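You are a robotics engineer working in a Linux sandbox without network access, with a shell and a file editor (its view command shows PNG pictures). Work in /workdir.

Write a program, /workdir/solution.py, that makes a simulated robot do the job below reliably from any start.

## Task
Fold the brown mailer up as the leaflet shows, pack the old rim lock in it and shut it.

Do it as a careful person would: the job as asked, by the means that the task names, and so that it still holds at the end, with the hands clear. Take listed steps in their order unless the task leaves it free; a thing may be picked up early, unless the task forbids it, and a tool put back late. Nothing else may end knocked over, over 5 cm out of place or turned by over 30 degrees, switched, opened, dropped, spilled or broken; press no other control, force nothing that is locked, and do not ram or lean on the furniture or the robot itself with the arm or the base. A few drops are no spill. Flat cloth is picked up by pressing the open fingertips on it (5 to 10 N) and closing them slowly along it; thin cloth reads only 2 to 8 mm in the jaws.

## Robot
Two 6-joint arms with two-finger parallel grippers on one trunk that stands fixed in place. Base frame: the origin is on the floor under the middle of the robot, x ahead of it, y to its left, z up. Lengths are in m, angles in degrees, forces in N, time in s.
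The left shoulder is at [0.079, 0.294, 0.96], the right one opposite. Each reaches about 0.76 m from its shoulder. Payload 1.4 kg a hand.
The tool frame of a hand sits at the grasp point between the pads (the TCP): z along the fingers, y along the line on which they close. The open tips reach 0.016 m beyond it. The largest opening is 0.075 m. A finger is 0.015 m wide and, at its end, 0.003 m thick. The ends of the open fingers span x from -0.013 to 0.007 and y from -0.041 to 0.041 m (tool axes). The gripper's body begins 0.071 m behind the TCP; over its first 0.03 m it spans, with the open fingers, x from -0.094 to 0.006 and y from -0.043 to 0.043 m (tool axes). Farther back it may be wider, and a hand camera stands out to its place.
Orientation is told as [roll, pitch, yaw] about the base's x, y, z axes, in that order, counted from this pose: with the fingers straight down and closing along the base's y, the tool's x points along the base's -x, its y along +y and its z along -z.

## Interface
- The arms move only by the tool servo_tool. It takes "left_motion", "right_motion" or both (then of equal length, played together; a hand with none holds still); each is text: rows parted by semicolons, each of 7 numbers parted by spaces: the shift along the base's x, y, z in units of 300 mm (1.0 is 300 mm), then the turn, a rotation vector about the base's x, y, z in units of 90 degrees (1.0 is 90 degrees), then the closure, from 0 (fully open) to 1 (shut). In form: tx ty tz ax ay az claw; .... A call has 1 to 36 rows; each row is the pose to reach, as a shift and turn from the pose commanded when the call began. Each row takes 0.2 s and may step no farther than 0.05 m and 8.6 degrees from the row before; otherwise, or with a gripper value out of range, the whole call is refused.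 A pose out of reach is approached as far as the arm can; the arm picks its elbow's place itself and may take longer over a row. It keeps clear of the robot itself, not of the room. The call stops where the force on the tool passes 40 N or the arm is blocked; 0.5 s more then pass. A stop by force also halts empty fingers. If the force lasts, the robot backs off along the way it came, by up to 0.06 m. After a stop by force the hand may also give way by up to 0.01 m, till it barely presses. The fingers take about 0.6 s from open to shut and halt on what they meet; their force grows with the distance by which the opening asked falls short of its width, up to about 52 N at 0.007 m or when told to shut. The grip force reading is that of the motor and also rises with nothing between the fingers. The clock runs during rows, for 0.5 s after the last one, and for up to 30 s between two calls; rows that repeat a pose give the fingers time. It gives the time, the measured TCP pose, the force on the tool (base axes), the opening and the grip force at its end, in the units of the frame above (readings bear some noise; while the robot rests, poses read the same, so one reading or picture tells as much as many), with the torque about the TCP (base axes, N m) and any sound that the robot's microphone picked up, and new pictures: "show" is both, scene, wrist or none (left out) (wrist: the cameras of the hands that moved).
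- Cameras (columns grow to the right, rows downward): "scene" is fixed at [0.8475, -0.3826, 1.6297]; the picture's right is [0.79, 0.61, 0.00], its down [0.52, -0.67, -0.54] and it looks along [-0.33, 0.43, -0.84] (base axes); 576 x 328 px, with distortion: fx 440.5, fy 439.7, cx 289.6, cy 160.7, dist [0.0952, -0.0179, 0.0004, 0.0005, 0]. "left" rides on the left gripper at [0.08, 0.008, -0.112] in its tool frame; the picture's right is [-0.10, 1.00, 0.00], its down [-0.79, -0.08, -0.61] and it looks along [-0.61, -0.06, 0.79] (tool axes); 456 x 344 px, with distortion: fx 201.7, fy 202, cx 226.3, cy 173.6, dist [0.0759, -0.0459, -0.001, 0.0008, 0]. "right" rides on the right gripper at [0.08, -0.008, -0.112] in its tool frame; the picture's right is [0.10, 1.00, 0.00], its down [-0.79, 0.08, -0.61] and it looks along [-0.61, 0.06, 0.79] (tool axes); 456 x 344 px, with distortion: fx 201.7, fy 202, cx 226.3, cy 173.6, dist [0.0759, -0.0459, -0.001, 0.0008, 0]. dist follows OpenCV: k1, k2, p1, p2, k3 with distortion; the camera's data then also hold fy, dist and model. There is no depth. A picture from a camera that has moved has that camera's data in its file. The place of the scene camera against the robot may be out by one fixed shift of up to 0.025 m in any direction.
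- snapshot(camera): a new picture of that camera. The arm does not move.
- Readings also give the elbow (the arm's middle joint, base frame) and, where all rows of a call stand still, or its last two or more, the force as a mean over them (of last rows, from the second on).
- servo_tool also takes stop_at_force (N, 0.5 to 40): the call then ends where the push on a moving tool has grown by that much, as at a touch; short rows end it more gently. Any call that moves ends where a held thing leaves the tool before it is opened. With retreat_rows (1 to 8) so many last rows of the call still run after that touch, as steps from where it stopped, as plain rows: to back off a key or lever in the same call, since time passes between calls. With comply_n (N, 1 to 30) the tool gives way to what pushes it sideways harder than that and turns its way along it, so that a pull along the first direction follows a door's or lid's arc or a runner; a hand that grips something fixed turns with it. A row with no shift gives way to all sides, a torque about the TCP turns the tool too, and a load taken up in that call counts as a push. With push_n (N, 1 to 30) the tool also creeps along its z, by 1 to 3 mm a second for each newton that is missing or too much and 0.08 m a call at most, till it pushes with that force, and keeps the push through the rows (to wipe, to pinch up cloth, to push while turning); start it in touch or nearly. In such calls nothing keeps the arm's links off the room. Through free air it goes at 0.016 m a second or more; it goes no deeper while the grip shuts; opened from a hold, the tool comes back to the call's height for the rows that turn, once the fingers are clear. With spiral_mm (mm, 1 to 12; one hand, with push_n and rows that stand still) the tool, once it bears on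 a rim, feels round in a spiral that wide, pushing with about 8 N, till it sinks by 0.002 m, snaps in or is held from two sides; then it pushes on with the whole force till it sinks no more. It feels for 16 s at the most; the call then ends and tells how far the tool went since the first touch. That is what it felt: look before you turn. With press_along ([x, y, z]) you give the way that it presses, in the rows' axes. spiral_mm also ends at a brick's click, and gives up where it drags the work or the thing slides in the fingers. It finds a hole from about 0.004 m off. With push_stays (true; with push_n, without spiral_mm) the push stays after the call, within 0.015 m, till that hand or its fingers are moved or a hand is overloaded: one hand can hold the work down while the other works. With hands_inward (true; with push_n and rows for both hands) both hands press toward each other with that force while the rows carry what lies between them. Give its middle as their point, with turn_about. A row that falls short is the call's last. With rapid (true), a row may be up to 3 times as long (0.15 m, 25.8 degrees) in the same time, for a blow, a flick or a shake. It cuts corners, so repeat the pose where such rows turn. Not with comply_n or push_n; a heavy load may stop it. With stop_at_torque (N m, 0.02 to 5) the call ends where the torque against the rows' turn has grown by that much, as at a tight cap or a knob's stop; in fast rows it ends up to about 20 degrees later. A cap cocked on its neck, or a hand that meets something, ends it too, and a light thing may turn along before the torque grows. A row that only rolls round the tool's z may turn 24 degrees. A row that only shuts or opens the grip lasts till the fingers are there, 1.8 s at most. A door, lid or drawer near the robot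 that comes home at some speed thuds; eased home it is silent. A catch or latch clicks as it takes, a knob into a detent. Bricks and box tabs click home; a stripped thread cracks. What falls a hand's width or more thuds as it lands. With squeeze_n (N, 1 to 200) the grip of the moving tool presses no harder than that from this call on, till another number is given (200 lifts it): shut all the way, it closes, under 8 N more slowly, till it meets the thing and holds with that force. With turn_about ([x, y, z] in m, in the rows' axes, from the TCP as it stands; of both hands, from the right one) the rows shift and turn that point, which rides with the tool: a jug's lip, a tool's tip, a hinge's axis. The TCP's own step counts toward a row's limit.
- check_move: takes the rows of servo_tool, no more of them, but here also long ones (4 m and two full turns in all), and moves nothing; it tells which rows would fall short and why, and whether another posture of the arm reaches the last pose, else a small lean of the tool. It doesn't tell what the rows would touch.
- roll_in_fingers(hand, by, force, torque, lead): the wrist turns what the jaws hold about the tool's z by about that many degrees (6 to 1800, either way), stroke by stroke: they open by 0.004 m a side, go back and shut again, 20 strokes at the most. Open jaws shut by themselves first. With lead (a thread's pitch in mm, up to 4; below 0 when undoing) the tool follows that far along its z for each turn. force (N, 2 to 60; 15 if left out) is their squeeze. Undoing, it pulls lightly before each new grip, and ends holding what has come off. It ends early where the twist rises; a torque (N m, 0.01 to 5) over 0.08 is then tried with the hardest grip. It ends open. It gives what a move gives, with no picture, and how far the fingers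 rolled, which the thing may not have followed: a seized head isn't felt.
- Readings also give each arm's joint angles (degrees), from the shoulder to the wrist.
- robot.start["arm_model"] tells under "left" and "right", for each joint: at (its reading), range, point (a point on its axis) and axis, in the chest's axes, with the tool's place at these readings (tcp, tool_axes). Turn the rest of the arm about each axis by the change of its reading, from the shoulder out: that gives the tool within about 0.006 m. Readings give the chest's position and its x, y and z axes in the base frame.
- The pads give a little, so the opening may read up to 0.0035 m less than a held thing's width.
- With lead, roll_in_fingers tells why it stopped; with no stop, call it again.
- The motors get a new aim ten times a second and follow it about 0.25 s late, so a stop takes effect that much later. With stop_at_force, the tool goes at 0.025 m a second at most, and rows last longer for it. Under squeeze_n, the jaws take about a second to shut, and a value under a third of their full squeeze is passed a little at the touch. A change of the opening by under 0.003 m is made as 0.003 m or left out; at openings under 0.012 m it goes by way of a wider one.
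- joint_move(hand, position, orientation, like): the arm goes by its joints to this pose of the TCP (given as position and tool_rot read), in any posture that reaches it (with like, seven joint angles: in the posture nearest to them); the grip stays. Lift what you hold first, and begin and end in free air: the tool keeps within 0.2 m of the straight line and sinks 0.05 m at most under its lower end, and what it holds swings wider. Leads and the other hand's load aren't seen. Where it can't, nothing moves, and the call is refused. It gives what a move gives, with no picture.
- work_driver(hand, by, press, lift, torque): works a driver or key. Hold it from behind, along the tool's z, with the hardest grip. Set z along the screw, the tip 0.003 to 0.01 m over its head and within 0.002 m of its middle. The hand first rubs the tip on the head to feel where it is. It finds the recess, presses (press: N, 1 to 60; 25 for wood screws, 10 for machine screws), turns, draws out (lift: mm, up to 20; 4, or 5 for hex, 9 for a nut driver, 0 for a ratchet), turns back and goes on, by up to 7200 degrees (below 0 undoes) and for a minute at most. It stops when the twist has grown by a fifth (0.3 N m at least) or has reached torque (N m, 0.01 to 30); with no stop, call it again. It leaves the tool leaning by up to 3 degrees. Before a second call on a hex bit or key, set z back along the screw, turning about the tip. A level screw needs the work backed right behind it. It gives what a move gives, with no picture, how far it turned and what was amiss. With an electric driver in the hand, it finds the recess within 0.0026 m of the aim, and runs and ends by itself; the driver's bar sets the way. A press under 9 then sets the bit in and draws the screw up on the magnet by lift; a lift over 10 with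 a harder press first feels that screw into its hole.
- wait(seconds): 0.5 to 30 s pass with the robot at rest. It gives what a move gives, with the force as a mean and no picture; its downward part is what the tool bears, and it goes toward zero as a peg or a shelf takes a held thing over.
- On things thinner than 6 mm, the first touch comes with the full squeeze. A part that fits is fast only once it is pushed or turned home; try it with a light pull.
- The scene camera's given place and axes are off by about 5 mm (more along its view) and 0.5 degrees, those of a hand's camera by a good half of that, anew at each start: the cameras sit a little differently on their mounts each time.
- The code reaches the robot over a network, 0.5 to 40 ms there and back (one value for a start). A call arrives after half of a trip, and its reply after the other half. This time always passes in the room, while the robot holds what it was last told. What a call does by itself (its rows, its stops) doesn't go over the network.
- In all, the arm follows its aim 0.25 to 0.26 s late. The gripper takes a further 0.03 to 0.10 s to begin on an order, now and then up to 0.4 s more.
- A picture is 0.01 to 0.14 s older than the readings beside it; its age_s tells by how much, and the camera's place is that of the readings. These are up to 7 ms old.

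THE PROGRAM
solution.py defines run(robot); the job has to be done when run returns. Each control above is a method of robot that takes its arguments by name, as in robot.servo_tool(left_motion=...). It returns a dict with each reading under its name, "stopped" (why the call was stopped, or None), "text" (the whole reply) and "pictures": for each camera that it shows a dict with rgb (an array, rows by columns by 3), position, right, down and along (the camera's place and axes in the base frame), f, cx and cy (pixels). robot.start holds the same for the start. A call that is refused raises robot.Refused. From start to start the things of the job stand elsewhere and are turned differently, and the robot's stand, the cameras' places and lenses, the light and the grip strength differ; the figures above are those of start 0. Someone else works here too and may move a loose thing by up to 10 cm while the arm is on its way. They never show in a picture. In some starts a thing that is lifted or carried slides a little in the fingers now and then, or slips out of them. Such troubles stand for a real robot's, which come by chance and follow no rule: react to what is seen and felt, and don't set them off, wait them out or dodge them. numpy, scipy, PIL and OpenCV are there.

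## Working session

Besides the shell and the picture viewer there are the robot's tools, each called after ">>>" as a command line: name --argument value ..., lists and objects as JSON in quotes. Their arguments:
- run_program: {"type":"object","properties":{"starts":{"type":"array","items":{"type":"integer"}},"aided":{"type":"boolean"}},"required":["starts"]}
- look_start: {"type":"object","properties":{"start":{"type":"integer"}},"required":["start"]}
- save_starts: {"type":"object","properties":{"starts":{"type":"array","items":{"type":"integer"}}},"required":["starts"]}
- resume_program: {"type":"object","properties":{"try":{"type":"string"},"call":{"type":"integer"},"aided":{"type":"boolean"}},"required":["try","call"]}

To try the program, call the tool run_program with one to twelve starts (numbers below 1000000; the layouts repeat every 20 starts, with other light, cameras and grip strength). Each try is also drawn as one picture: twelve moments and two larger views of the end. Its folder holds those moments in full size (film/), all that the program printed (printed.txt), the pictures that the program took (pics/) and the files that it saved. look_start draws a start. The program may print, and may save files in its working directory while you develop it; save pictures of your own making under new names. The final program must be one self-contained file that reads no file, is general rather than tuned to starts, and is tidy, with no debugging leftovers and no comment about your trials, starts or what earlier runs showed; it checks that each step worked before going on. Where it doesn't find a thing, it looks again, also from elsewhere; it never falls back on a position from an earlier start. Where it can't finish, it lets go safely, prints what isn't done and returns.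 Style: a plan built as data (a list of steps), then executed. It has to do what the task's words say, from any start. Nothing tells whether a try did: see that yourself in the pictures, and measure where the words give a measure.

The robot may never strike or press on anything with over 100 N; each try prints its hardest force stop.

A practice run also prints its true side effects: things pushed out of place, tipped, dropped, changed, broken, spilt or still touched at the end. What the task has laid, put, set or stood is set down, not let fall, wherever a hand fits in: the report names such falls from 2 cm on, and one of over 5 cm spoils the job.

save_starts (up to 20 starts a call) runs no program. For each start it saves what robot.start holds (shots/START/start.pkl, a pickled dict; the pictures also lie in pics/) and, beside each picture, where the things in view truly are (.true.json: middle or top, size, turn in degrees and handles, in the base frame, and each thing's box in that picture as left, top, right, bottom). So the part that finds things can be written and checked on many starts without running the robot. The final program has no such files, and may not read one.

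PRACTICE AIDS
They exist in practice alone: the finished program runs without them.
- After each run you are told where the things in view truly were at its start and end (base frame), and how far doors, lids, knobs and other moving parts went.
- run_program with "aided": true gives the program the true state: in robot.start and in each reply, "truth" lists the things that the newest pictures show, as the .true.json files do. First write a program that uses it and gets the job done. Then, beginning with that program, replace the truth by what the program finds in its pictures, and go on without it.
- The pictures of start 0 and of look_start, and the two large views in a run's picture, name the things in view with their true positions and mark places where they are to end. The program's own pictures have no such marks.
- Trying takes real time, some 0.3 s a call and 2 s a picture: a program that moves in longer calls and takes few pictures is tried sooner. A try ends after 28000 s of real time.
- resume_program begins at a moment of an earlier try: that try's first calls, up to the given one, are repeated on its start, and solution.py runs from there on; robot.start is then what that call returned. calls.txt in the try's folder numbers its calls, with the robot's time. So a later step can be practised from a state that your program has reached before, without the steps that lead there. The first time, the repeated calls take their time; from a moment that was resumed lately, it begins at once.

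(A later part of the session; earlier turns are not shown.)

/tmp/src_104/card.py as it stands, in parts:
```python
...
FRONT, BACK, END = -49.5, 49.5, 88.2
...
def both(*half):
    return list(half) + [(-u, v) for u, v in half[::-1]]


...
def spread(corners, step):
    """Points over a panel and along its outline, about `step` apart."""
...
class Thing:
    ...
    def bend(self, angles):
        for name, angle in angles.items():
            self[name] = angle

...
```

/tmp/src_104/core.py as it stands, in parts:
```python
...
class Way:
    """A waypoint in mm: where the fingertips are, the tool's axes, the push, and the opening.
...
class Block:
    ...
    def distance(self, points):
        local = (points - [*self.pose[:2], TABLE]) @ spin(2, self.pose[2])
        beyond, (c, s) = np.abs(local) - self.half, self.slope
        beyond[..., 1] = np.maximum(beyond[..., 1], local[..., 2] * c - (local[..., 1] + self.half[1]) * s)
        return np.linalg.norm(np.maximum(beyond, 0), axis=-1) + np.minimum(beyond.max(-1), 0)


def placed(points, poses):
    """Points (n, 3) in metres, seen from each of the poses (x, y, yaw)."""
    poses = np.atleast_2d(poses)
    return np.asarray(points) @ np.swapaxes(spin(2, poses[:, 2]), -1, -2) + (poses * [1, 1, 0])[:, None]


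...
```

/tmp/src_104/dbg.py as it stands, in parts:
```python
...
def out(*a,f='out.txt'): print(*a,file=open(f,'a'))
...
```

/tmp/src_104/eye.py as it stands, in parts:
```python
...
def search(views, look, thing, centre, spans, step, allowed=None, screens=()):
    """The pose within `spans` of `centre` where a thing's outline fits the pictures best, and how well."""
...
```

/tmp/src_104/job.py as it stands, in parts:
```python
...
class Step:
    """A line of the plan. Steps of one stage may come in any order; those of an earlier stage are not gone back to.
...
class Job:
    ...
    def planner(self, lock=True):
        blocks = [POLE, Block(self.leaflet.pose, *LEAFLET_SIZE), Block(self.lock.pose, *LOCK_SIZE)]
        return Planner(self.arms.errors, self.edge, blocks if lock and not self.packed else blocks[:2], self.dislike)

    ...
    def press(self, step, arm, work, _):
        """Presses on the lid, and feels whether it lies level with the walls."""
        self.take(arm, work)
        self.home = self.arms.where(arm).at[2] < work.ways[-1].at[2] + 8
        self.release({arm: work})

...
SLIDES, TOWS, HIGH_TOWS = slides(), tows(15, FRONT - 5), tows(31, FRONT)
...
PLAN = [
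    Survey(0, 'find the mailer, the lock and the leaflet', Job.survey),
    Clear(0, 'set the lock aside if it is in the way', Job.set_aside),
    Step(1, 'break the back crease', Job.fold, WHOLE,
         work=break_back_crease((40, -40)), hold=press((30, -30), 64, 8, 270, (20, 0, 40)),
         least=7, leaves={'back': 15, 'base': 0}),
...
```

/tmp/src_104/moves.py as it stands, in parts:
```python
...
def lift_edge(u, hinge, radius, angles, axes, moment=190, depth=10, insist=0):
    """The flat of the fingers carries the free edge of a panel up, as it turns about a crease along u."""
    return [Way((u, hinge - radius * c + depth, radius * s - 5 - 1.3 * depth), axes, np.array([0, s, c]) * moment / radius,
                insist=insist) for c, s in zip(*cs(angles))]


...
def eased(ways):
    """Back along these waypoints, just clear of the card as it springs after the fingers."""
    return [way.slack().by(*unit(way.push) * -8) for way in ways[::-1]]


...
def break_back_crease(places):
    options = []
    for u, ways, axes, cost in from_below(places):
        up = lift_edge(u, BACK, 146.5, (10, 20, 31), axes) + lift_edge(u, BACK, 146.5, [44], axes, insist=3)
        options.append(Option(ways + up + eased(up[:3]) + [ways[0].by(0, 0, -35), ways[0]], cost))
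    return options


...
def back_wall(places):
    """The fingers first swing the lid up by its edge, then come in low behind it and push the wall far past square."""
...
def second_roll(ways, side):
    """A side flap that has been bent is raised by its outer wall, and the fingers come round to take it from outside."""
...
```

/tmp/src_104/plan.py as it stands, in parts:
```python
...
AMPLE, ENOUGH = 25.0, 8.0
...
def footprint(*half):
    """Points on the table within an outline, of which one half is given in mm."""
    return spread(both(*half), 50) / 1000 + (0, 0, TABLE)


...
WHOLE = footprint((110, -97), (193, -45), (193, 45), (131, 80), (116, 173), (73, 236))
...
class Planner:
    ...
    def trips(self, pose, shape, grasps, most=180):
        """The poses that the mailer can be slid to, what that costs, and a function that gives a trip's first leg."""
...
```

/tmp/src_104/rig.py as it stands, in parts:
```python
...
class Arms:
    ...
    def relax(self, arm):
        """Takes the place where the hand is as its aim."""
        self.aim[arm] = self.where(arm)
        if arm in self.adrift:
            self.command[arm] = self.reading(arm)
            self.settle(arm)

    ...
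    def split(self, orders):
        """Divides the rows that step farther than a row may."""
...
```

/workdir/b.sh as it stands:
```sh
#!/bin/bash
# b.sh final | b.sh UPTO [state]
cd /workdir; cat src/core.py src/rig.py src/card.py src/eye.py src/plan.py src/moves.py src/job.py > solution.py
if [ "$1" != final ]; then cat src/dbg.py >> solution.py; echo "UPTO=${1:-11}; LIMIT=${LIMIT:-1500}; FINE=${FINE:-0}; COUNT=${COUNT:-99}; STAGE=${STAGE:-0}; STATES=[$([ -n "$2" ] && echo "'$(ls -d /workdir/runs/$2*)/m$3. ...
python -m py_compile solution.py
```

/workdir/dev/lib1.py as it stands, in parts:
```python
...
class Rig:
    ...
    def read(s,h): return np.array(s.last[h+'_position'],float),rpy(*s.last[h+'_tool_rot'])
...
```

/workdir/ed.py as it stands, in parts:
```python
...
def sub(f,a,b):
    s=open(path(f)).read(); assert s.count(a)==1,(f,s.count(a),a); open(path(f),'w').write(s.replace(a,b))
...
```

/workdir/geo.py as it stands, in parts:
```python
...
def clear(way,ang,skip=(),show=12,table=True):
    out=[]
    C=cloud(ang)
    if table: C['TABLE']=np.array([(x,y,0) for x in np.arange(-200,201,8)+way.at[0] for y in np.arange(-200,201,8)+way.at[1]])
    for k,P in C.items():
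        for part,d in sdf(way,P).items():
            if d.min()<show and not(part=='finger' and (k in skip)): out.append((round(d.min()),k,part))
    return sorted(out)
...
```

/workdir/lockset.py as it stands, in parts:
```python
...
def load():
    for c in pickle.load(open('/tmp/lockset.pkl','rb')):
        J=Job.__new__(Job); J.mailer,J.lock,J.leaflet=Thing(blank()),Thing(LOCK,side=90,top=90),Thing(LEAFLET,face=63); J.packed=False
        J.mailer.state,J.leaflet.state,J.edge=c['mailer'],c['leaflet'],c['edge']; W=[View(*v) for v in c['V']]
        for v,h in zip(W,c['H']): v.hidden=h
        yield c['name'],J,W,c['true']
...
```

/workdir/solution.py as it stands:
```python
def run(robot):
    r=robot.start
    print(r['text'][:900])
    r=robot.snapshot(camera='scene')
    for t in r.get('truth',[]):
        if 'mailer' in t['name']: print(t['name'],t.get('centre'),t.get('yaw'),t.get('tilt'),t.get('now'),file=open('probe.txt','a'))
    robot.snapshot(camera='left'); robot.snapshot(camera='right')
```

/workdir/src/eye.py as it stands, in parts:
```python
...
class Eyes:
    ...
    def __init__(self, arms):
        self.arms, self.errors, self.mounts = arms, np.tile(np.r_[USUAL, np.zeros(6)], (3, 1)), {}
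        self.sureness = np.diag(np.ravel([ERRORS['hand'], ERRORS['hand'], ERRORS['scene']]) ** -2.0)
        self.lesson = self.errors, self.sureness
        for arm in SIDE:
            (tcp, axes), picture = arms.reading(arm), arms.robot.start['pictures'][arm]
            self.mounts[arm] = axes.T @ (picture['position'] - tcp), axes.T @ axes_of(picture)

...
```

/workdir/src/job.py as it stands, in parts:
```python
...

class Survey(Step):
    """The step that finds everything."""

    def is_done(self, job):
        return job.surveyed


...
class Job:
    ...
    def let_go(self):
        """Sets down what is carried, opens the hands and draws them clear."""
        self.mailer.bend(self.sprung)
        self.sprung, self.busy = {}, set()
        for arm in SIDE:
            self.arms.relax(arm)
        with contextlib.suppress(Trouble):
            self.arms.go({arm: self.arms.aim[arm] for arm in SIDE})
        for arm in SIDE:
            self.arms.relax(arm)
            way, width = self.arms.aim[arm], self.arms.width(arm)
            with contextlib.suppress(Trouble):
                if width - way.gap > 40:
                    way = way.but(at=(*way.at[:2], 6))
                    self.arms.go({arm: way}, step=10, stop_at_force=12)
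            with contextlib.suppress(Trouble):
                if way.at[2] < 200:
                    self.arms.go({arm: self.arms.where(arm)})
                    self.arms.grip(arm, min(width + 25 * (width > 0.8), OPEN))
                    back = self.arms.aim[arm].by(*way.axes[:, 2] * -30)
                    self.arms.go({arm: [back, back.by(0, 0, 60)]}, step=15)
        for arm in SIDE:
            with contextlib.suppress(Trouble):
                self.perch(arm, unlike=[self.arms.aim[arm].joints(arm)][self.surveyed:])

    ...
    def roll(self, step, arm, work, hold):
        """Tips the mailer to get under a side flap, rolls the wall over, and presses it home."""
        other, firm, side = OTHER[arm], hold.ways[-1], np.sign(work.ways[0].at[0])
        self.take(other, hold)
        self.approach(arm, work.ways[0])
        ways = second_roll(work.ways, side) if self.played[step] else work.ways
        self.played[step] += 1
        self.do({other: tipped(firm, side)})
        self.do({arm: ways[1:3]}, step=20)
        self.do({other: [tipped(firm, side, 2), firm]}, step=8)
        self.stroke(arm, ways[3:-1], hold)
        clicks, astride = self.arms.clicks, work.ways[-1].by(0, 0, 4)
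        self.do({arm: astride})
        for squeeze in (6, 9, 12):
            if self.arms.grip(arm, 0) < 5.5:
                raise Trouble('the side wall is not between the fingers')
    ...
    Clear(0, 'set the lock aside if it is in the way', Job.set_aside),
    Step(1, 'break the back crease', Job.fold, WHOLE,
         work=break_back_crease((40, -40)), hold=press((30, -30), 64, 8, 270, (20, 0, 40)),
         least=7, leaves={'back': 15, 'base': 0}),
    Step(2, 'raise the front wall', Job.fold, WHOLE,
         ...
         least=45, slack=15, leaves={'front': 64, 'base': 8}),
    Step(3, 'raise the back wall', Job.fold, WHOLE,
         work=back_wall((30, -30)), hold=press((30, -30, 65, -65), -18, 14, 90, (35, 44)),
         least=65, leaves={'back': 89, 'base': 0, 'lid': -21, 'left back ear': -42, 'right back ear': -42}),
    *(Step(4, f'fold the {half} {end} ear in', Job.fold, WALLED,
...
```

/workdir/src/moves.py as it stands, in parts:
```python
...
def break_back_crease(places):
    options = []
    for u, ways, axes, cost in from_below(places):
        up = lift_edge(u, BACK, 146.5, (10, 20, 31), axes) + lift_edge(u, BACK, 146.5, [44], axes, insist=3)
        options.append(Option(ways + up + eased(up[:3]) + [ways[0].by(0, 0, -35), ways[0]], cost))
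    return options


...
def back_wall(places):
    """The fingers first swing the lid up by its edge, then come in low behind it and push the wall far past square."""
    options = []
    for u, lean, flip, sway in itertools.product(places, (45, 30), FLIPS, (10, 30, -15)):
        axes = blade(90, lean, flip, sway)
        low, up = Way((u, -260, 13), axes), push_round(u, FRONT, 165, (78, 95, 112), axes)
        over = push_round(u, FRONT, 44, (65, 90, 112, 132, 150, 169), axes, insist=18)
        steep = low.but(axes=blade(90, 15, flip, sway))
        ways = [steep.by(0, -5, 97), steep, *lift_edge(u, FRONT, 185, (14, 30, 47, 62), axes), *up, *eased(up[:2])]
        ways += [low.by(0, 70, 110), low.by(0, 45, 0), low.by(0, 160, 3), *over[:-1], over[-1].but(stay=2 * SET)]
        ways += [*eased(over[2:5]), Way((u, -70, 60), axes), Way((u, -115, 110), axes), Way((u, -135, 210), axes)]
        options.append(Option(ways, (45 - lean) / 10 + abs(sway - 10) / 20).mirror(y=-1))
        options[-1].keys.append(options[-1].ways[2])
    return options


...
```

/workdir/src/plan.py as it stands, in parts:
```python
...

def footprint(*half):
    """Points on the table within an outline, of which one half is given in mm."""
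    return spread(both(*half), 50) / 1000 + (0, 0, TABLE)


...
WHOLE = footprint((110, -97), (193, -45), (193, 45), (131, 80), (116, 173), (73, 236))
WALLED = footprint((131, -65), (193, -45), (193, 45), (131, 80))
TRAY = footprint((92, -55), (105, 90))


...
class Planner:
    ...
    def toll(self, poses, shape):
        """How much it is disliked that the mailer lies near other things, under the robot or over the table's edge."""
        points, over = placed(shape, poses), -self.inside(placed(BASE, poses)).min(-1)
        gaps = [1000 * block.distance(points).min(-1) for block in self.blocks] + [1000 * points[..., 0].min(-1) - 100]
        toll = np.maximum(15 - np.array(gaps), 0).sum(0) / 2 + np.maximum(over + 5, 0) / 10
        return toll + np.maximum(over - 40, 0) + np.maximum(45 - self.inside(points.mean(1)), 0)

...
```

>>> resume_program --try "104_start309" --call 419 --aided true

```text
start 309: the program ran to its end; ended at 664 s after 3 calls; force stops 0; side effects: lock mailer front is still touched; picture: runs/106_start309/film.png
truly, at the start (base frame, m): brown mailer middle [0.371, 0.319, 0.741], turned 46.0 degrees; old rim lock middle [0.599, 0.306, 0.75], turned 164.0 degrees; brown mailer inside top [0.368, 0.322, 0.743], turned 46.0 degrees; brown mailer back wall middle [0.318, 0.37, 0.741], turned to -0.0 degrees (shut 90.0, open 0.0); brown mailer left back ear middle [0.245, 0.294, 0.741], turned to 0.0 degrees (shut 90.0, open 0.0); brown mailer left lid wing middle [0.2, 0.354, 0.741], turned to 0.0 degrees (shut 90.0, open 0.0); brown mailer lid middle [0.267, 0.421, 0.741], turned to -0.0 degrees (shut 90.0, open 0.0); brown mailer left outer wall middle [0.292, 0.239, 0.741], turned to -0.0 degrees (shut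 90.0, open 0.0); brown mailer left wall top middle [0.273, 0.219, 0.741], turned to -0.0 degrees (shut 90.0, open 0.0); brown mailer left inner wall middle [0.254, 0.2, 0.741], turned to 0.0 degrees (shut 90.0, open 0.0); brown mailer left front ear middle [0.348, 0.193, 0.741], turned to -0.0 degrees (shut 90.0, open 0.0); brown mailer front wall middle [0.423, 0.268, 0.741], turned to 0.0 degrees (shut 90.0, open 0.0); brown mailer tuck flap middle [0.218, 0.468, 0.741], turned to -0.0 degrees (shut 90.0, open 0.0); brown mailer right back ear middle [0.393, 0.445, 0.741], turned to 0.0 degrees (shut 90.0, open 0.0); brown mailer right lid wing middle [0.332, 0.489, 0.741], turned to 0.0 degrees (shut 90.0, open 0.0); brown mailer right outer wall middle [0.449, 0.399, 0.741], turned to -0.0 degrees (shut 90.0, open 0.0)
truly, at the end (base frame, m): brown mailer middle [0.377, 0.218, 0.742], turned -86.0 degrees; old rim lock middle [0.599, 0.306, 0.75], turned 164.0 degrees; brown mailer right inner wall middle [0.389, 0.052, 0.742], turned to -0.0 degrees (shut 90.0, open 0.0); brown mailer front wall middle [0.328, 0.214, 0.766], turned to 90.2 degrees (shut 90.0, open 0.0); brown mailer right wall top middle [0.387, 0.078, 0.742], turned to -0.1 degrees (shut 90.0, open 0.0); brown mailer left inner wall middle [0.372, 0.299, 0.766], turned to 85.6 degrees (shut 90.0, open 0.0); brown mailer left wall top middle [0.371, 0.303, 0.79], turned to 93.6 degrees (shut 90.0, open 0.0); brown mailer left outer wall middle [0.371, 0.306, 0.766], turned to 89.4 degrees (shut 90.0, open 0.0); brown mailer right outer wall middle [0.385, 0.105, 0.742], turned to -0.1 degrees (shut 90.0, open 0.0); brown mailer right front ear middle [0.355, 0.13, 0.765], turned to 87.6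 degrees (shut 90.0, open 0.0); brown mailer right back ear middle [0.413, 0.133, 0.765], turned to 85.5 degrees (shut 90.0, open 0.0); brown mailer back wall middle [0.427, 0.221, 0.766], turned to 88.8 degrees (shut 90.0, open 0.0); brown mailer left lid wing middle [0.437, 0.316, 0.836], turned to -1.4 degrees (shut 90.0, open 0.0); brown mailer lid middle [0.443, 0.222, 0.835], turned to -17.0 degrees (shut 90.0, open 0.0); brown mailer right lid wing middle [0.451, 0.129, 0.836], turned to -0.2 degrees (shut 90.0, open 0.0); brown mailer tuck flap middle [0.466, 0.224, 0.899], turned to -1.3 degrees (shut 90.0, open 0.0)
truly, parts that move: brown mailer back wall turns from 90 (shut) to 0 (open) degrees: -0 at the start, -0 to 160.8 on the way, 88.8 at the end; brown mailer left back ear turns from 90 (shut) to 0 (open) degrees: 0 at the start, -78.9 to 153.8 on the way, 89.4 at the end; brown mailer left lid wing turns from 90 (shut) to 0 (open) degrees: 0 at the start, -1.5 to 0.1 on the way, -1.4 at the end; brown mailer lid turns from 90 (shut) to 0 (open) degrees: -0 at the start, -34.8 to 3.3 on the way, -17 at the end; brown mailer left outer wall turns from 90 (shut) to 0 (open) degrees: -0 at the start, -0 to 90.1 on the way, 89.4 at the end; brown mailer left wall top turns from 90 (shut) to 0 (open) degrees: -0 at the start, -0.3 to 93.6 on the way, 93.6 at the end; brown mailer left inner wall turns from 90 (shut) to 0 (open) degrees: 0 at the start, -0.5 to 111.9 on the way, 85.6 at the end; brown mailer left front ear turns from 90 (shut) to 0 (open) degrees: -0 at the start, -0 to 156.7 on the way, 89.4 at the end
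time: 663.9
left_position: [0.3241, 0.266, 0.7754]
left_tool_rot: [-3.7, -44.2, -82.2]
left_wrist_force: [-1.8, -1.9, 0.4]
left_ft_torque: [0.09, -0.03, -0.01]
left_width: 0.0024
left_grip_force: 39.6
left_joint angles: [-10.9, 24.2, 0.0, 132.9, 31.0, 46.3, -97.9]
left_elbow: [0.1859, 0.3238, 1.2011]
right_position: [0.3729, 0.0339, 0.757]
right_tool_rot: [46.8, -18.9, -16.8]
right_wrist_force: [-1.8, -1.9, 3.4]
right_ft_torque: [0.02, -0.05, 0.07]
right_width: 0.0
right_grip_force: 36.4
right_joint angles: [37.5, 41.6, 0.0, 127.4, -37.0, 75.8, 52.4]
right_elbow: [0.215, -0.181, 1.1578]
right joints allow a turn about the tool's z of: [60.0, -170.0]
chest position: [-0.0001, -0.0, 0.9602]
chest axes: [[1.0, 0.0, 0.0], [0.0, 1.0, 0.0], [0.0, 0.0, 1.0]]
```

```bash
cd /workdir && sed -n '/^# Links in m/,/^class Way/p' src/core.py; sed -n '/^def stack/,$p' src/core.py
```

```text
# Links in m, joint ranges in degrees, joint stiffness in N m a radian.
UPPER, FORE, WRIST, BEND = 0.2639, 0.2523, 0.074, 13.77
WRIST_AT = np.array([-0.0442, 0, -0.1662])
TIP = np.array([0.0005, 0, 0.0155])
LIMITS = np.array([[-148, 95], [-88, 118], [2, 142], [-88, 88], [2, 178], [-118, 118]], float)
STIFFNESS = np.array([80, 80, 80, 10, 10, 10.0])
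LEAD = 0.1

# A posture in the middle of the reach, an arm's errors before any are measured, and each joint's lag from friction.
MIDDLE = np.array([7, 12, 97, 71, 90, 7.0])
USUAL = np.array([0, 0.6, 0, 0, 0, 0, 0, 0, 1, 0, -1.1, 0])
STICTION = np.array([0.25, 0.7, 0.43, 0.4, 0.4, 0.35])

# Balls (x, y, z, radius) in the tool's frame: those that keep off the robot's body, the hand's, and the open jaws'.
BALLS = np.array([[0, 0, 0, .012], [-.022, 0, -.065, .04], [-.065, 0, -.08, .035], [-.05, 0, -.112, .04],
                  [-.044, 0, -.174, .035], [.085, 0, -.123, .02], [-.004, .05, -.057, .011], [-.004, -.05, -.057, .011],
                  [-.078, .045, -.069, .018], [-.078, -.045, -.069, .018]])
HULL = np.array([[0, 0, .005, .008], [-.012, 0, -.025, .02], [-.022, 0, -.065, .03], [-.078, .022, -.073, .022],
                 [-.078, -.022, -.073, .022], [-.044, 0, -.118, .03], [-.045, 0, -.16, .038], [.086, 0, -.121, .019],
                 [.042, 0, -.122, .012], [-.011, .04, -.078, .012], [-.011, -.04, -.078, .012]])
JAWS = np.array([(x, y * side, z, r) for side in (1, -1)
                 for x, y, z, r in ((0, .04, .008, .01), (-.012, .046, -.028, .016), (-.025, .05, -.062, .018),
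                                    (-.068, .05, -.065, .018))])
RADII = np.append(HULL[:, 3], [0.035, 0.037, 0.051, 0.042, 0.04, 0.045, 0.075, 0.055, 0.05])


def forward(arm, q):
    """TCP, tool axes, and a point on and the direction of each joint's axis."""
    s = SIDE[arm]
    q = np.moveaxis(np.asarray(q, float), -1, 0)
    swing = spin(2, -s * q[0])
    base = np.broadcast_to([0.06, 0.3 * s, 0.96], swing.shape[:-1])
    shoulder = base + 0.02 * swing[..., 0]
    elbow = shoulder + UPPER * (swing @ spin(1, q[1]))[..., 2]
    knuckle = elbow + FORE * (swing @ spin(1, q[1] + q[2] - BEND))[..., 2]
    pitched = swing @ spin(1, q[1] + q[2] + q[3])
    wrist = knuckle + WRIST * pitched[..., 2]
    axes = pitched @ spin(0, -s * (q[4] - 90)) @ spin(2, -s * q[5])
    across = swing[..., 1]
    return (wrist - axes @ WRIST_AT, axes, np.stack([base, shoulder, elbow, knuckle, wrist, wrist], -2),
            np.stack([-s * swing[..., 2], across, across, across, -s * pitched[..., 0], -s * axes[..., 2]], -2))


def inverse(arm, tcp, axes):
    """Joint angles, and by how much the arm is short of being stretched out."""
    s = SIDE[arm]
    w = tcp + axes @ WRIST_AT - [0.06, 0.3 * s, 0.96]
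    swing = np.degrees(np.arctan2(w[..., 1], w[..., 0]))
    m = spin(2, -swing) @ axes
    pitch = np.degrees(np.arctan2(m[..., 0, 2], m[..., 2, 2])) % 360
    m = spin(1, -pitch) @ m
    yaw = np.degrees(np.arctan2(-m[..., 1, 2], m[..., 2, 2]))
    m = spin(0, -yaw) @ m
    roll = np.degrees(np.arctan2(m[..., 1, 0], m[..., 0, 0]))
    c, n = cs(pitch)
    r, z = np.hypot(w[..., 0], w[..., 1]) - 0.02 - WRIST * n, w[..., 2] - WRIST * c
    far = np.hypot(r, z)
    e = np.arccos(np.clip((far ** 2 - UPPER ** 2 - FORE ** 2) / (2 * UPPER * FORE), -1, 1))
    q1 = np.degrees(np.arctan2(r, z) - np.arctan2(FORE * np.sin(e), UPPER + FORE * np.cos(e)))
    q2 = np.degrees(e) + BEND
    return np.stack([-s * swing, q1, q2, pitch - q1 - q2, 90 - s * yaw, -s * roll], -1), UPPER + FORE - far


def deflection(arm, q, point, force):
    """How far the soft joints must be commanded past q to push with `force` at `point`."""
    _, _, origins, axes = forward(arm, q)
    return np.degrees(apply(np.cross(axes, point[..., None, :] - origins), force) / STIFFNESS)


def sag(arm, q):
    """How far the joints give under the hand's weight without the motors seeing it."""
    tcp, axes = forward(arm, q)[:2]
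    return deflection(arm, q, tcp + axes @ (-0.03, 0, -0.095), (0, 0, -0.7))


def foot(arm, errors):
    """How a whole arm is turned and shifted against its readings, which hold best in the middle of its reach.

    The errors are those of the six joints, then a further shift in mm and a turn."""
    lean, (read, true) = turn(errors[9:12]), forward(arm, [MIDDLE, MIDDLE + errors[:6]])[0]
    return lean, read + errors[6:9] / 1000 - lean @ true


def true_pose(arm, errors, q):
    (lean, shift), (tcp, axes) = foot(arm, errors), forward(arm, q + errors[:6])[:2]
    return lean @ tcp + shift, lean @ axes


def motors(arm, errors, tcp, axes):
    """Like `inverse`, for the readings at which the tool truly has this pose."""
    lean, shift = foot(arm, errors)
    q, slack = inverse(arm, (tcp - shift) @ lean, lean.T @ axes)
    return q - errors[:6], slack


def give(arm, way):
    """How many mm the fingertips give for each newton, as a matrix."""
    _, _, origins, axes = forward(arm, way.joints(arm))
    levers = np.cross(axes, way.point - origins)
    return 1000 * levers.T @ (levers / STIFFNESS[:, None])


def balls(shape, tcp, axes):
    return tcp[..., None, :] + shape[..., :3] @ np.swapaxes(axes, -1, -2)


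def margin(arm, errors, tcp, axes, gap=OPEN, point=None, force=None):
    """Room in mm before a pose meets the arm's reach or strength, a joint's end or the robot's body."""
    q, slack = motors(arm, errors, tcp, axes)
    tcp, axes = real = forward(arm, q)[:2]
    if np.any(force):
        q = q + deflection(arm, q, point, force)
        tcp, axes = forward(arm, q)[:2]
        slack = np.minimum(slack, (LEAD + 0.028 - np.linalg.norm(tcp - real[0], axis=-1)) / 2)
    at = balls(BALLS + np.multiply.outer(np.subtract(gap, OPEN) / 3000, np.sign(BALLS) * (0, 1, 0, 0)), tcp, axes)
    dx, dz = at[..., 0] - 0.153, np.maximum(at[..., 2] - 0.855, 0.805 - at[..., 2])
    plate = np.hypot(np.maximum(dx, 0), np.maximum(dz, 0)) + np.minimum(np.maximum(dx, dz), 0) - BALLS[:, 3] - 0.018
    shoulder = np.linalg.norm(np.abs(at) - [0.06, 0.3, 0.96], axis=-1) - BALLS[:, 3] - 0.08
    ends = np.minimum(q - LIMITS[:, 0], LIMITS[:, 1] - q).min(-1)
    return np.minimum.reduce([2000 * (slack - 0.003), 1000 * np.minimum(plate, shoulder).min(-1), 3 * (ends - 2)])


def apart(one, two):
    """Room in mm between two hands, each given as (tcp, axes)."""
    a, b = balls(HULL, *one), balls(HULL, *two)
    gaps = np.linalg.norm(a[..., :, None, :] - b[..., None, :, :], axis=-1) - HULL[:, 3, None] - HULL[:, 3]
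    return 1000 * gaps.min((-1, -2))


class Way:
def stack(ways, poses=None):
    """The tool's poses at these waypoints, if need be for each pose of the frame they are given in."""
    tcp, axes = np.array([way.tcp for way in ways]), np.array([way.axes for way in ways])
    return (tcp, axes) if poses is None else (placed(tcp, poses), spin(2, poses[:, 2])[:, None] @ axes)


def limbs(arm, tcp, axes):
    """The centres of balls that cover the hand, the wrist's motor, the forearm and the upper arm."""
    _, _, origins, directions = forward(arm, inverse(arm, tcp, axes)[0])
    shoulder, elbow, knuckle, wrist = (origins[..., k, :] for k in range(1, 5))
    motor, fore = SIDE[arm] * directions[..., 4, :], (elbow - knuckle) / FORE
    ridge = np.cross(directions[..., 2, :], fore)
    centres = [wrist + 0.07 * motor + 0.1 * (wrist - knuckle), wrist + 0.067 * motor - 0.28 * (wrist - knuckle), knuckle]
    centres += [knuckle + along * fore + up * ridge
                for along, up in ((.051, .013), (.109, .028), (.165, .036), (.222, .038))]
    centres += [elbow + t * (shoulder - elbow) for t in (0.2, 0.55)]
    return np.concatenate([balls(HULL, tcp, axes), np.stack(centres, -2)], -2)


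def arms_apart(left, right):
    """Room in mm between the whole arms, each given as (tcp, axes) in the base frame."""
    gaps = np.linalg.norm(limbs('left', *left)[..., None, :] - limbs('right', *right)[..., None, :, :], axis=-1)
    return 1000 * (gaps - RADII[:, None] - RADII).min((-1, -2)) - 10
```

```bash
cd /workdir && cat > c_.py <<'E'
import cv2,json,numpy as np,sys
ims=[]
for f in ('runs/104_start309/pics/000_scene','runs/104_start316/pics/317_scene','runs/104_start304/pics/000_scene','runs/104_start318/pics/000_scene'):
    j=json.load(open(f+'.json')); im=cv2.imread(f+'.png'); im=(255*(im/255.)**.5).astype(np.uint8); im=cv2.resize(im,None,fx=1.3,fy=1.3)
    R=np.array([j['right'],j['down'],j['along']]); K=np.array([[j['f'],0,j['cx']],[0,j['fy'],j['cy']],[0,0,1]])
    def pr(p): return cv2.projectPoints((np.array(p,float)-j['position'])@R.T,np.zeros(3),np.zeros(3),K,np.array(j['dist'],float))[0].reshape(-1,2)*1.3
    for x,z,c in ((.16,.79,(0,0,255)),(.16,.85,(0,255,0)),(-.1,.85,(255,255,0))):
        for p in pr([(x,y,z) for y in np.arange(-.4,.5,.05)]): cv2.circle(im,tuple(int(a) for a in p),2,c,-1)
    ims.append(im)
cv2.imwrite('/tmp/m.png',np.vstack([np.hstack(ims[:2]),np.hstack(ims[2:])]))
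E
python c_.py
```

```text
(no output)
```

View /tmp/m.png

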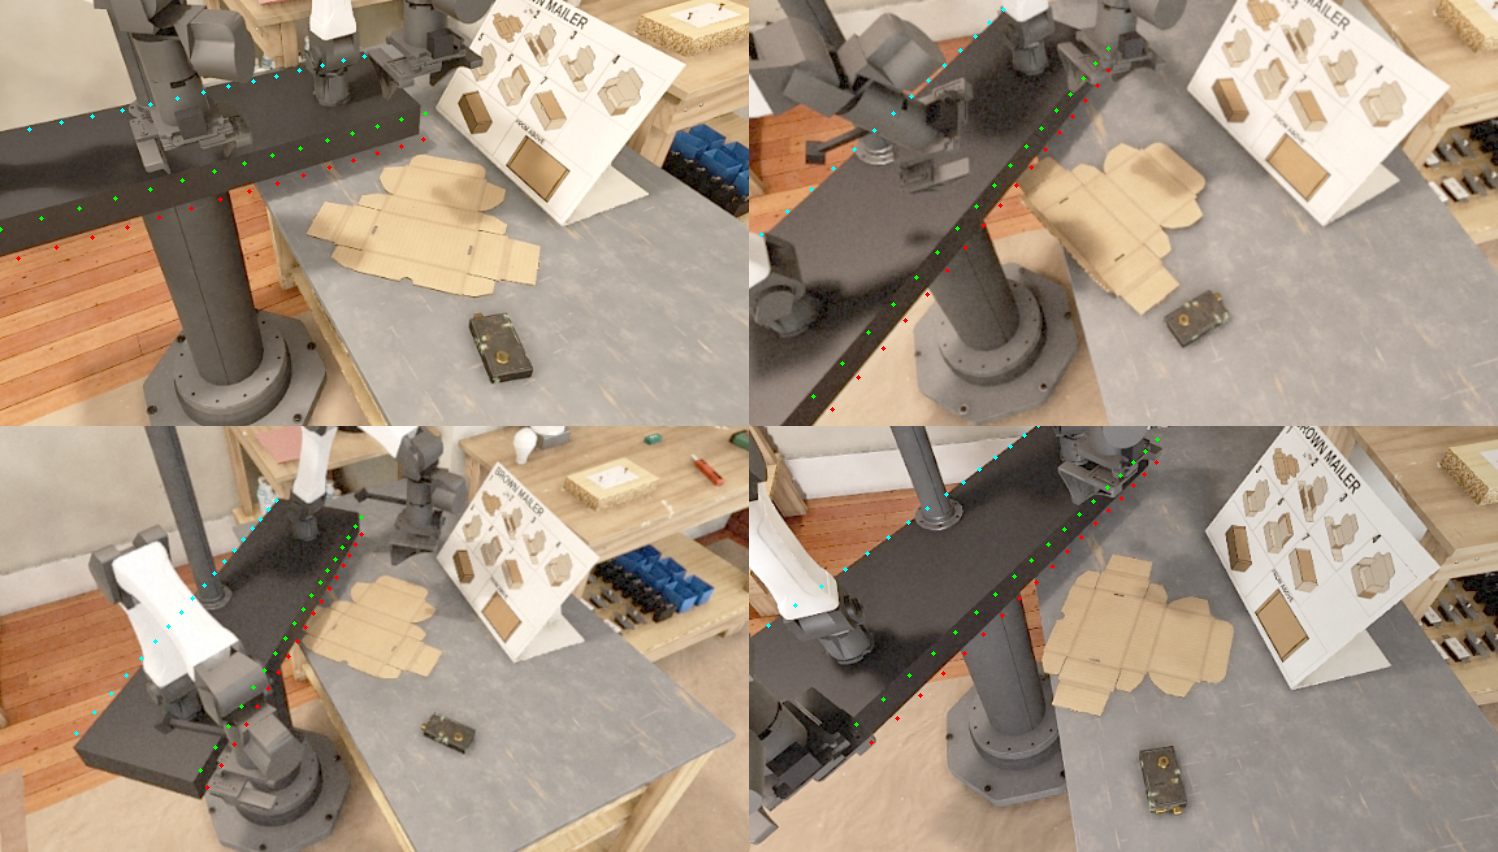

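```bash
cd /workdir && cat ed.py && cat > a_.py <<'E'
from ed import *
sub('core','''def margin(arm, errors''','''def off_beam(points):
    """How far points lie from the cross beam that carries the arms."""
    dx, dz = points[..., 0] - 0.153, np.maximum(points[..., 2] - 0.855, 0.805 - points[..., 2])
    return np.hypot(np.maximum(dx, 0), np.maximum(dz, 0)) + np.minimum(np.maximum(dx, dz), 0)


def margin(arm, errors''')
sub('core','''    dx, dz = at[..., 0] - 0.153, np.maximum(at[..., 2] - 0.855, 0.805 - at[..., 2])
    plate = np.hypot(np.maximum(dx, 0), np.maximum(dz, 0)) + np.minimum(np.maximum(dx, dz), 0) - BALLS[:, 3] - 0.018
''','''    beam = off_beam(at) - BALLS[:, 3] - 0.018
''')
sub('core','np.minimum(plate, shoulder)','np.minimum(beam, shoulder)')
sub('plan','''def footprint(*half):
    """Points on the table within an outline, of which one half is given in mm."""
    return spread(both(*half), 50) / 1000 + (0, 0, TABLE)
''','''def footprint(*half, height=0):
    """Points within a level outline, of which one half is given in mm."""
    return (spread(both(*half), 50) + (0, 0, height)) / 1000 + (0, 0, TABLE)
''')
sub('plan','''WALLED = footprint((131, -65), (193, -45), (193, 45), (131, 80))
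TRAY = footprint((92, -55), (105, 90))
''','''LID = footprint((112, 55), (112, 75), height=90)
WALLED = np.vstack([footprint((131, -65), (193, -45), (193, 45), (131, 80)), LID])
TRAY = np.vstack([footprint((92, -55), (105, 90)), LID])
''')
sub('plan','''        gaps = [1000 * block.distance(points).min(-1) for block in self.blocks] + [1000 * points[..., 0].min(-1) - 100]
        toll = np.maximum(15 - np.array(gaps), 0).sum(0) / 2 + np.maximum(over + 5, 0) / 10
''','''        gaps = [block.distance(points) for block in self.blocks] + [points[..., 0] - 0.1, off_beam(points)]
        toll = np.maximum(15 - 1000 * np.min(gaps, -1), 0).sum(0) / 2 + np.maximum(over + 5, 0) / 10
''')
sub('job','''class Survey(Step):''','''class Raise(Step):
    """A step that swings much of the card up, for which it must be out from under the robot."""
    swept = footprint((131, -80), (120, 175), height=90)

    def rank(self, job, poses):
        best, room = super().rank(job, poses), 1000 * off_beam(placed(self.swept, poses)).min(-1) + 10
        best[:, :2] -= np.maximum(best[:, 1] - room, 0)[:, None]
        return best


class Survey(Step):''')
sub('job','''    Step(1, 'break the back crease', Job.fold, WHOLE,
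         work=break_back_crease((40, -40)), hold=press((30, -30), 64, 8, 270, (20, 0, 40)),
         least=7, leaves={'back': 15, 'base': 0}),''','''    Raise(1, 'break the back crease', Job.fold, WHOLE,
          work=break_back_crease((40, -40)), hold=press((30, -30), 64, 8, 270, (20, 0, 40)),
          least=7, leaves={'back': 15, 'base': 0}),''')
sub('job','''    Step(3, 'raise the back wall', Job.fold, WHOLE,
         work=back_wall((30, -30)), hold=press((30, -30, 65, -65), -18, 14, 90, (35, 44)),
         least=65, leaves=''','''    Raise(3, 'raise the back wall', Job.fold, WHOLE,
          work=back_wall((30, -30)), hold=press((30, -30, 65, -65), -18, 14, 90, (35, 44)),
          least=65, leaves=''')
sub('moves','[44], axes, insist=3)','[46], axes, insist=5)')
sub('moves','''        ways = [steep.by(0, -5, 97), steep, *lift_edge(u, FRONT, 185, (14, 30, 47, 62), axes), *up, *eased(up[:2])]
''','''        ways = [steep.by(0, -5, 97), steep, low.by(0, 14, -8), low.by(0, 36, -9)]
        ways += [*lift_edge(u, FRONT, 185, (14, 30, 47, 62), axes), *up, *eased(up[:2])]
''')
sub('moves','options[-1].keys.append(options[-1].ways[2])','options[-1].keys += options[-1].ways[2:4]')
sub('job','''        ways = second_roll(work.ways, side) if self.played[step] else work.ways
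        self.played[step] += 1
''','''        _, top, inner, *_ = (self.mailer[name] for name in step.leaves)
        ways = second_roll(work.ways, side) if top + inner > 45 else work.ways
''')
sub('job','''        """Sets down what is carried, opens the hands and draws them clear."""
        self.mailer.bend(self.sprung)
''','''        """Sets down what is carried, opens the hands and draws them clear, last the one that holds the mailer."""
        order = sorted(SIDE, key=lambda arm: arm in self.busy)
        self.mailer.bend(self.sprung)
''')
sub('job','''        for arm in SIDE:
            self.arms.relax(arm)
            way, width''','''        for arm in order:
            self.arms.relax(arm)
            way, width''')
E
python a_.py; grep -n "^def spread" -B8 -A12 src/card.py; grep -n "def blank" -A48 src/card.py
```

```text
def path(f): return '/workdir/src/'+f+('' if f.endswith('.py') else '.py')
def sub(f,a,b):
    s=open(path(f)).read(); assert s.count(a)==1,(f,s.count(a),a); open(path(f),'w').write(s.replace(a,b))
def cut(f,a,b,new):
    s=open(path(f)).read(); assert s.count(a)==1,(f,s.count(a),a); i=s.index(a); j=s.index(b,i+1) if b else len(s); open(path(f),'w').write(s[:i]+new+s[j:])
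48-    sense, points = np.sign(cv2.contourArea(corners[:, :2].astype(np.float32), oriented=True)), []
49-    for a, b in zip(corners, np.roll(corners, -1, 0)):
50-        count, along = round(math.dist(a, b) / step), unit(b - a)
51-        points += [a + (b - a) * (k + 0.5) / count + [(0, 0, 0), along, sense * np.cross(along, (0, 0, 1)), (0, 0, 1)]
52-                   for k in range(count)]
53-    return np.array(points)
54-
55-
56:def spread(corners, step):
57-    """Points over a panel and along its outline, about `step` apart."""
58-    corners = np.array(corners, np.float32)
59-    ranges = [np.arange(low + step / 2, high, step) for low, high in zip(corners.min(0), corners.max(0))]
60-    points = [p for p in itertools.product(*ranges) if cv2.pointPolygonTest(corners, p, False) > 0]
61-    for a, b in zip(corners, np.roll(corners, -1, 0)):
62-        points += list(np.linspace(a, b, 1 + int(math.dist(a, b) / step), endpoint=False))
63-    return np.column_stack([points, np.zeros(len(points))])
64-
65-
66-class Thing:
67-    """Flat panels joined by creases. Its state is x and y in mm, the yaw, and the angle of each crease."""
68-
15:def blank():
16-    """Each panel's parent, a point on its crease, the crease's direction, and its outline when flat."""
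17-    panels = {
18-        'base': (None, (0, BACK), (-1, 0), both((END, FRONT), (END, BACK))),
19-        'front': ('base', (0, FRONT), (-1, 0), both((85, FRONT), (85, -97), (10, -97), (7, -90), (2, -87))),
20-        'back': ('base', (0, BACK), (1, 0), both((85, BACK), (85, 97.6))),
21-        'lid': ('back', (0, 97.6), (1, 0), both((77, 97.6), (77, 193.1))),
22-        'tuck': ('lid', (0, 193.1), (1, 0), both((73, 193.1), (73, 216), (70, 226), (63, 233), (53, 236))),
23-    }
24-    ear = [(85, 52.5), (127, 52.5), (131, 56), (131, 80), (106, 95), (85, 96.5)]
25-    for half, s in HALVES.items():
26-        for name, parent, u, corners in (
27-                ('front ear', 'front', 85, [(u, -v) for u, v in ear]),
28-                ('back ear', 'back', 85, ear),
29-                ('outer', 'base', END, [(END, -50.5), (136.4, -50.5), (136.4, 50.5), (END, 50.5)]),
30-                ('top', half + ' outer', 136.4, [(136.4, -47), (143, -47), (143, 47), (136.4, 47)]),
31-                ('inner', half + ' top', 143, [(143, -46.5), (190, -44.5), (190, -9), (193, -8), (193, 8), (190, 9),
32-                                               (190, 44.5), (143, 46.5)]),
33-                ('wing', 'lid', 77, [(77, 100), (86, 101.5), (96, 110), (106, 124), (116, 142), (116, 173), (77, 187)])):
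34-            panels[f'{half} {name}'] = (parent, (s * u, 0), (0, -s), [(s * a, b) for a, b in corners])
35-    return panels
36-
37-
38-LOCK_SIZE, LOCK_WEIGHT, LEAFLET_SIZE = (0.105, 0.056, 0.02), 4.0, (0.43, 0.2, 0.27, 65)
39-LOCK = {'bottom': (None, (0, 0), (1, 0), both((46.5, -27), (46.5, 27))),
40-        'side': ('bottom', (0, 27), (1, 0), both((46.5, 27), (46.5, 45))),
41-        'top': ('side', (0, 45), (1, 0), both((46.5, 45), (46.5, 99)))}
42-LEAFLET = {'face': (None, (0, -96), (1, 0), both((210, -96), (210, 201)))}
43-
44-
45-def rim(corners, step):
46-    """For points along an outline: the point, and 1 mm from it along the outline, outward and off the panel."""
47-    corners = np.column_stack([corners, np.zeros(len(corners))])
48-    sense, points = np.sign(cv2.contourArea(corners[:, :2].astype(np.float32), oriented=True)), []
49-    for a, b in zip(corners, np.roll(corners, -1, 0)):
50-        count, along = round(math.dist(a, b) / step), unit(b - a)
51-        points += [a + (b - a) * (k + 0.5) / count + [(0, 0, 0), along, sense * np.cross(along, (0, 0, 1)), (0, 0, 1)]
52-                   for k in range(count)]
53-    return np.array(points)
54-
55-
56-def spread(corners, step):
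57-    """Points over a panel and along its outline, about `step` apart."""
58-    corners = np.array(corners, np.float32)
59-    ranges = [np.arange(low + step / 2, high, step) for low, high in zip(corners.min(0), corners.max(0))]
60-    points = [p for p in itertools.product(*ranges) if cv2.pointPolygonTest(corners, p, False) > 0]
61-    for a, b in zip(corners, np.roll(corners, -1, 0)):
62-        points += list(np.linspace(a, b, 1 + int(math.dist(a, b) / step), endpoint=False))
63-    return np.column_stack([points, np.zeros(len(points))])
```

```bash
cd /workdir && ./b.sh final && cat > off.py <<'E'
import glob,pickle,re,sys,types,numpy as np,time
import solution as S
from solution import *
def load(f):
    d=pickle.load(open(f,'rb')); R=types.SimpleNamespace(start=d['start']); J=Job(R)
    J.arms.__dict__.update(d['arms']); J.arms.aim={h:Way(**a) for h,a in d['aim'].items()}; J.eyes.__dict__.update(d['eyes']); J.edge=d['edge']; J.packed=d['packed']; J.crowded=False; J.surveyed=True; J.stage=d['stage']
    for t,st in zip((J.mailer,J.lock,J.leaflet),d['things']): t.state=st
    return J
def marks(stage,pat=('09[6-9]*','10*','1[1-9]*')):
    seen={}
    for d in sorted(sum((glob.glob('runs/'+p) for p in pat),[])):
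        try: t=open(d+'/out.txt').read()
        except: continue
        m=re.search(r'MARK (\d+) t\d+ stage %d\n'%stage,t)
        if m: seen[int(d.split('start')[1])%20]=d+'/m%s.pkl'%m.group(1)
    return dict(sorted(seen.items()))
E
cat > c_.py <<'E'
from off import *
for lay,f in marks(1).items():
    J=load(f); P=J.planner(); s=PLAN[2]
    poses,cost,_=P.trips(J.mailer.pose,WHOLE,SLIDES,90); ok=np.flatnonzero(np.isfinite(cost)); out=[]
    for rank in (Step.rank,Raise.rank):
        r=rank(s,J,poses[ok]); sc=2*r[:,0]-cost[ok]-3*P.toll(poses[ok],WHOLE)
        good=r[:,1]>ENOUGH; g=np.flatnonzero(good)
        m2=PLAN[3].rank(J,poses[ok[g]])[:,1]; m3=rank(PLAN[4],J,poses[ok[g]])[:,1]
        sc[g]+=12*(m2>13)+12*((m2>13)&(m3>13)); k=sc.argmax(); j=list(g).index(k) if k in g else 0
        out.append('n%d %s m%.0f/%.0f/%.0f c%.0f'%(good.sum(),(poses[ok[k]]*[1000,1000,1]).round().astype(int),r[k,1],m2[j],m3[j],cost[ok[k]]))
    print(lay,(J.mailer.pose*[1000,1000,1]).round().astype(int),' -> '.join(out),flush=True)
E
timeout 560 python c_.py
```

```text
0 [443  29 -53] n74 [393   4  -8] m25/25/25 c16 -> n71 [393   4  -8] m25/25/25 c16
1 [334 315  -9] n132 [334 215  -9] m25/25/-4 c16 -> n113 [334 215  -9] m25/25/-4 c16
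2 [259 285 -19] n227 [334 160  -4] m25/25/14 c60 -> n183 [334 160  -4] m25/25/14 c60
3 [392 -10 -16] n20 [ 367 -135  -46] m25/25/-999 c18 -> n19 [ 367 -135  -46] m25/25/-999 c18
4 [294  89 -10] n40 [319 -86 -40] m21/19/13 c24 -> n39 [319 -86 -40] m21/19/13 c24
5 [284  70  -9] n74 [309 -55  -9] m20/19/22 c26 -> n72 [309 -55  -9] m20/19/22 c26
6 [439  59 -20] n45 [339  34 -35] m25/25/14 c14 -> n42 [339  34 -35] m25/25/14 c14
7 [364  63 -69] n16 [314 -87 -39] m23/22/9 c24 -> n15 [314 -62 -39] m15/14/19 c22
8 [246 280 -25] n239 [321 230 -10] m25/25/-999 c47 -> n196 [321 230 -10] m25/25/-999 c47
9 [371 318  46] n58 [346 168 -14] m25/25/19 c27 -> n46 [346 168 -14] m25/25/19 c27
10 [360  55 -31] n35 [310 -70 -31] m14/14/24 c21 -> n33 [310 -70 -31] m14/14/14 c21
11 [407  -2 -49] n44 [382 -77 -34] m25/22/22 c14 -> n44 [382 -77 -34] m25/22/22 c14
12 [265 129 -11] n122 [290 -71 -26] m25/25/13 c71 -> n114 [315 -71 -26] m9/8/19 c72
13 [ 494  177 -104] n34 [369 177 -74] m14/14/-999 c17 -> n34 [369 177 -74] m14/14/-999 c17
14 [352 231 -24] n117 [352  56  -9] m18/18/25 c26 -> n113 [352  56  -9] m18/18/25 c26
15 [251 245 -14] n232 [326 170   1] m25/25/-999 c43 -> n187 [326 170   1] m25/25/-999 c43
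16 [291 154 -48] n15 [316  54 -33] m25/20/17 c16 -> n13 [341  29 -33] m25/25/17 c20
17 [336 135 -30] n51 [311  85   0] m19/19/17 c25 -> n49 [311  85   0] m19/19/17 c25
19 [311  24 -43] n18 [ 361 -126  -43] m22/21/-999 c13 -> n18 [ 361 -126  -43] m22/21/-999 c13
```

```bash
cd /workdir && FINE=0 LIMIT=2600 ./b.sh 12
```

```text
(no output)
```

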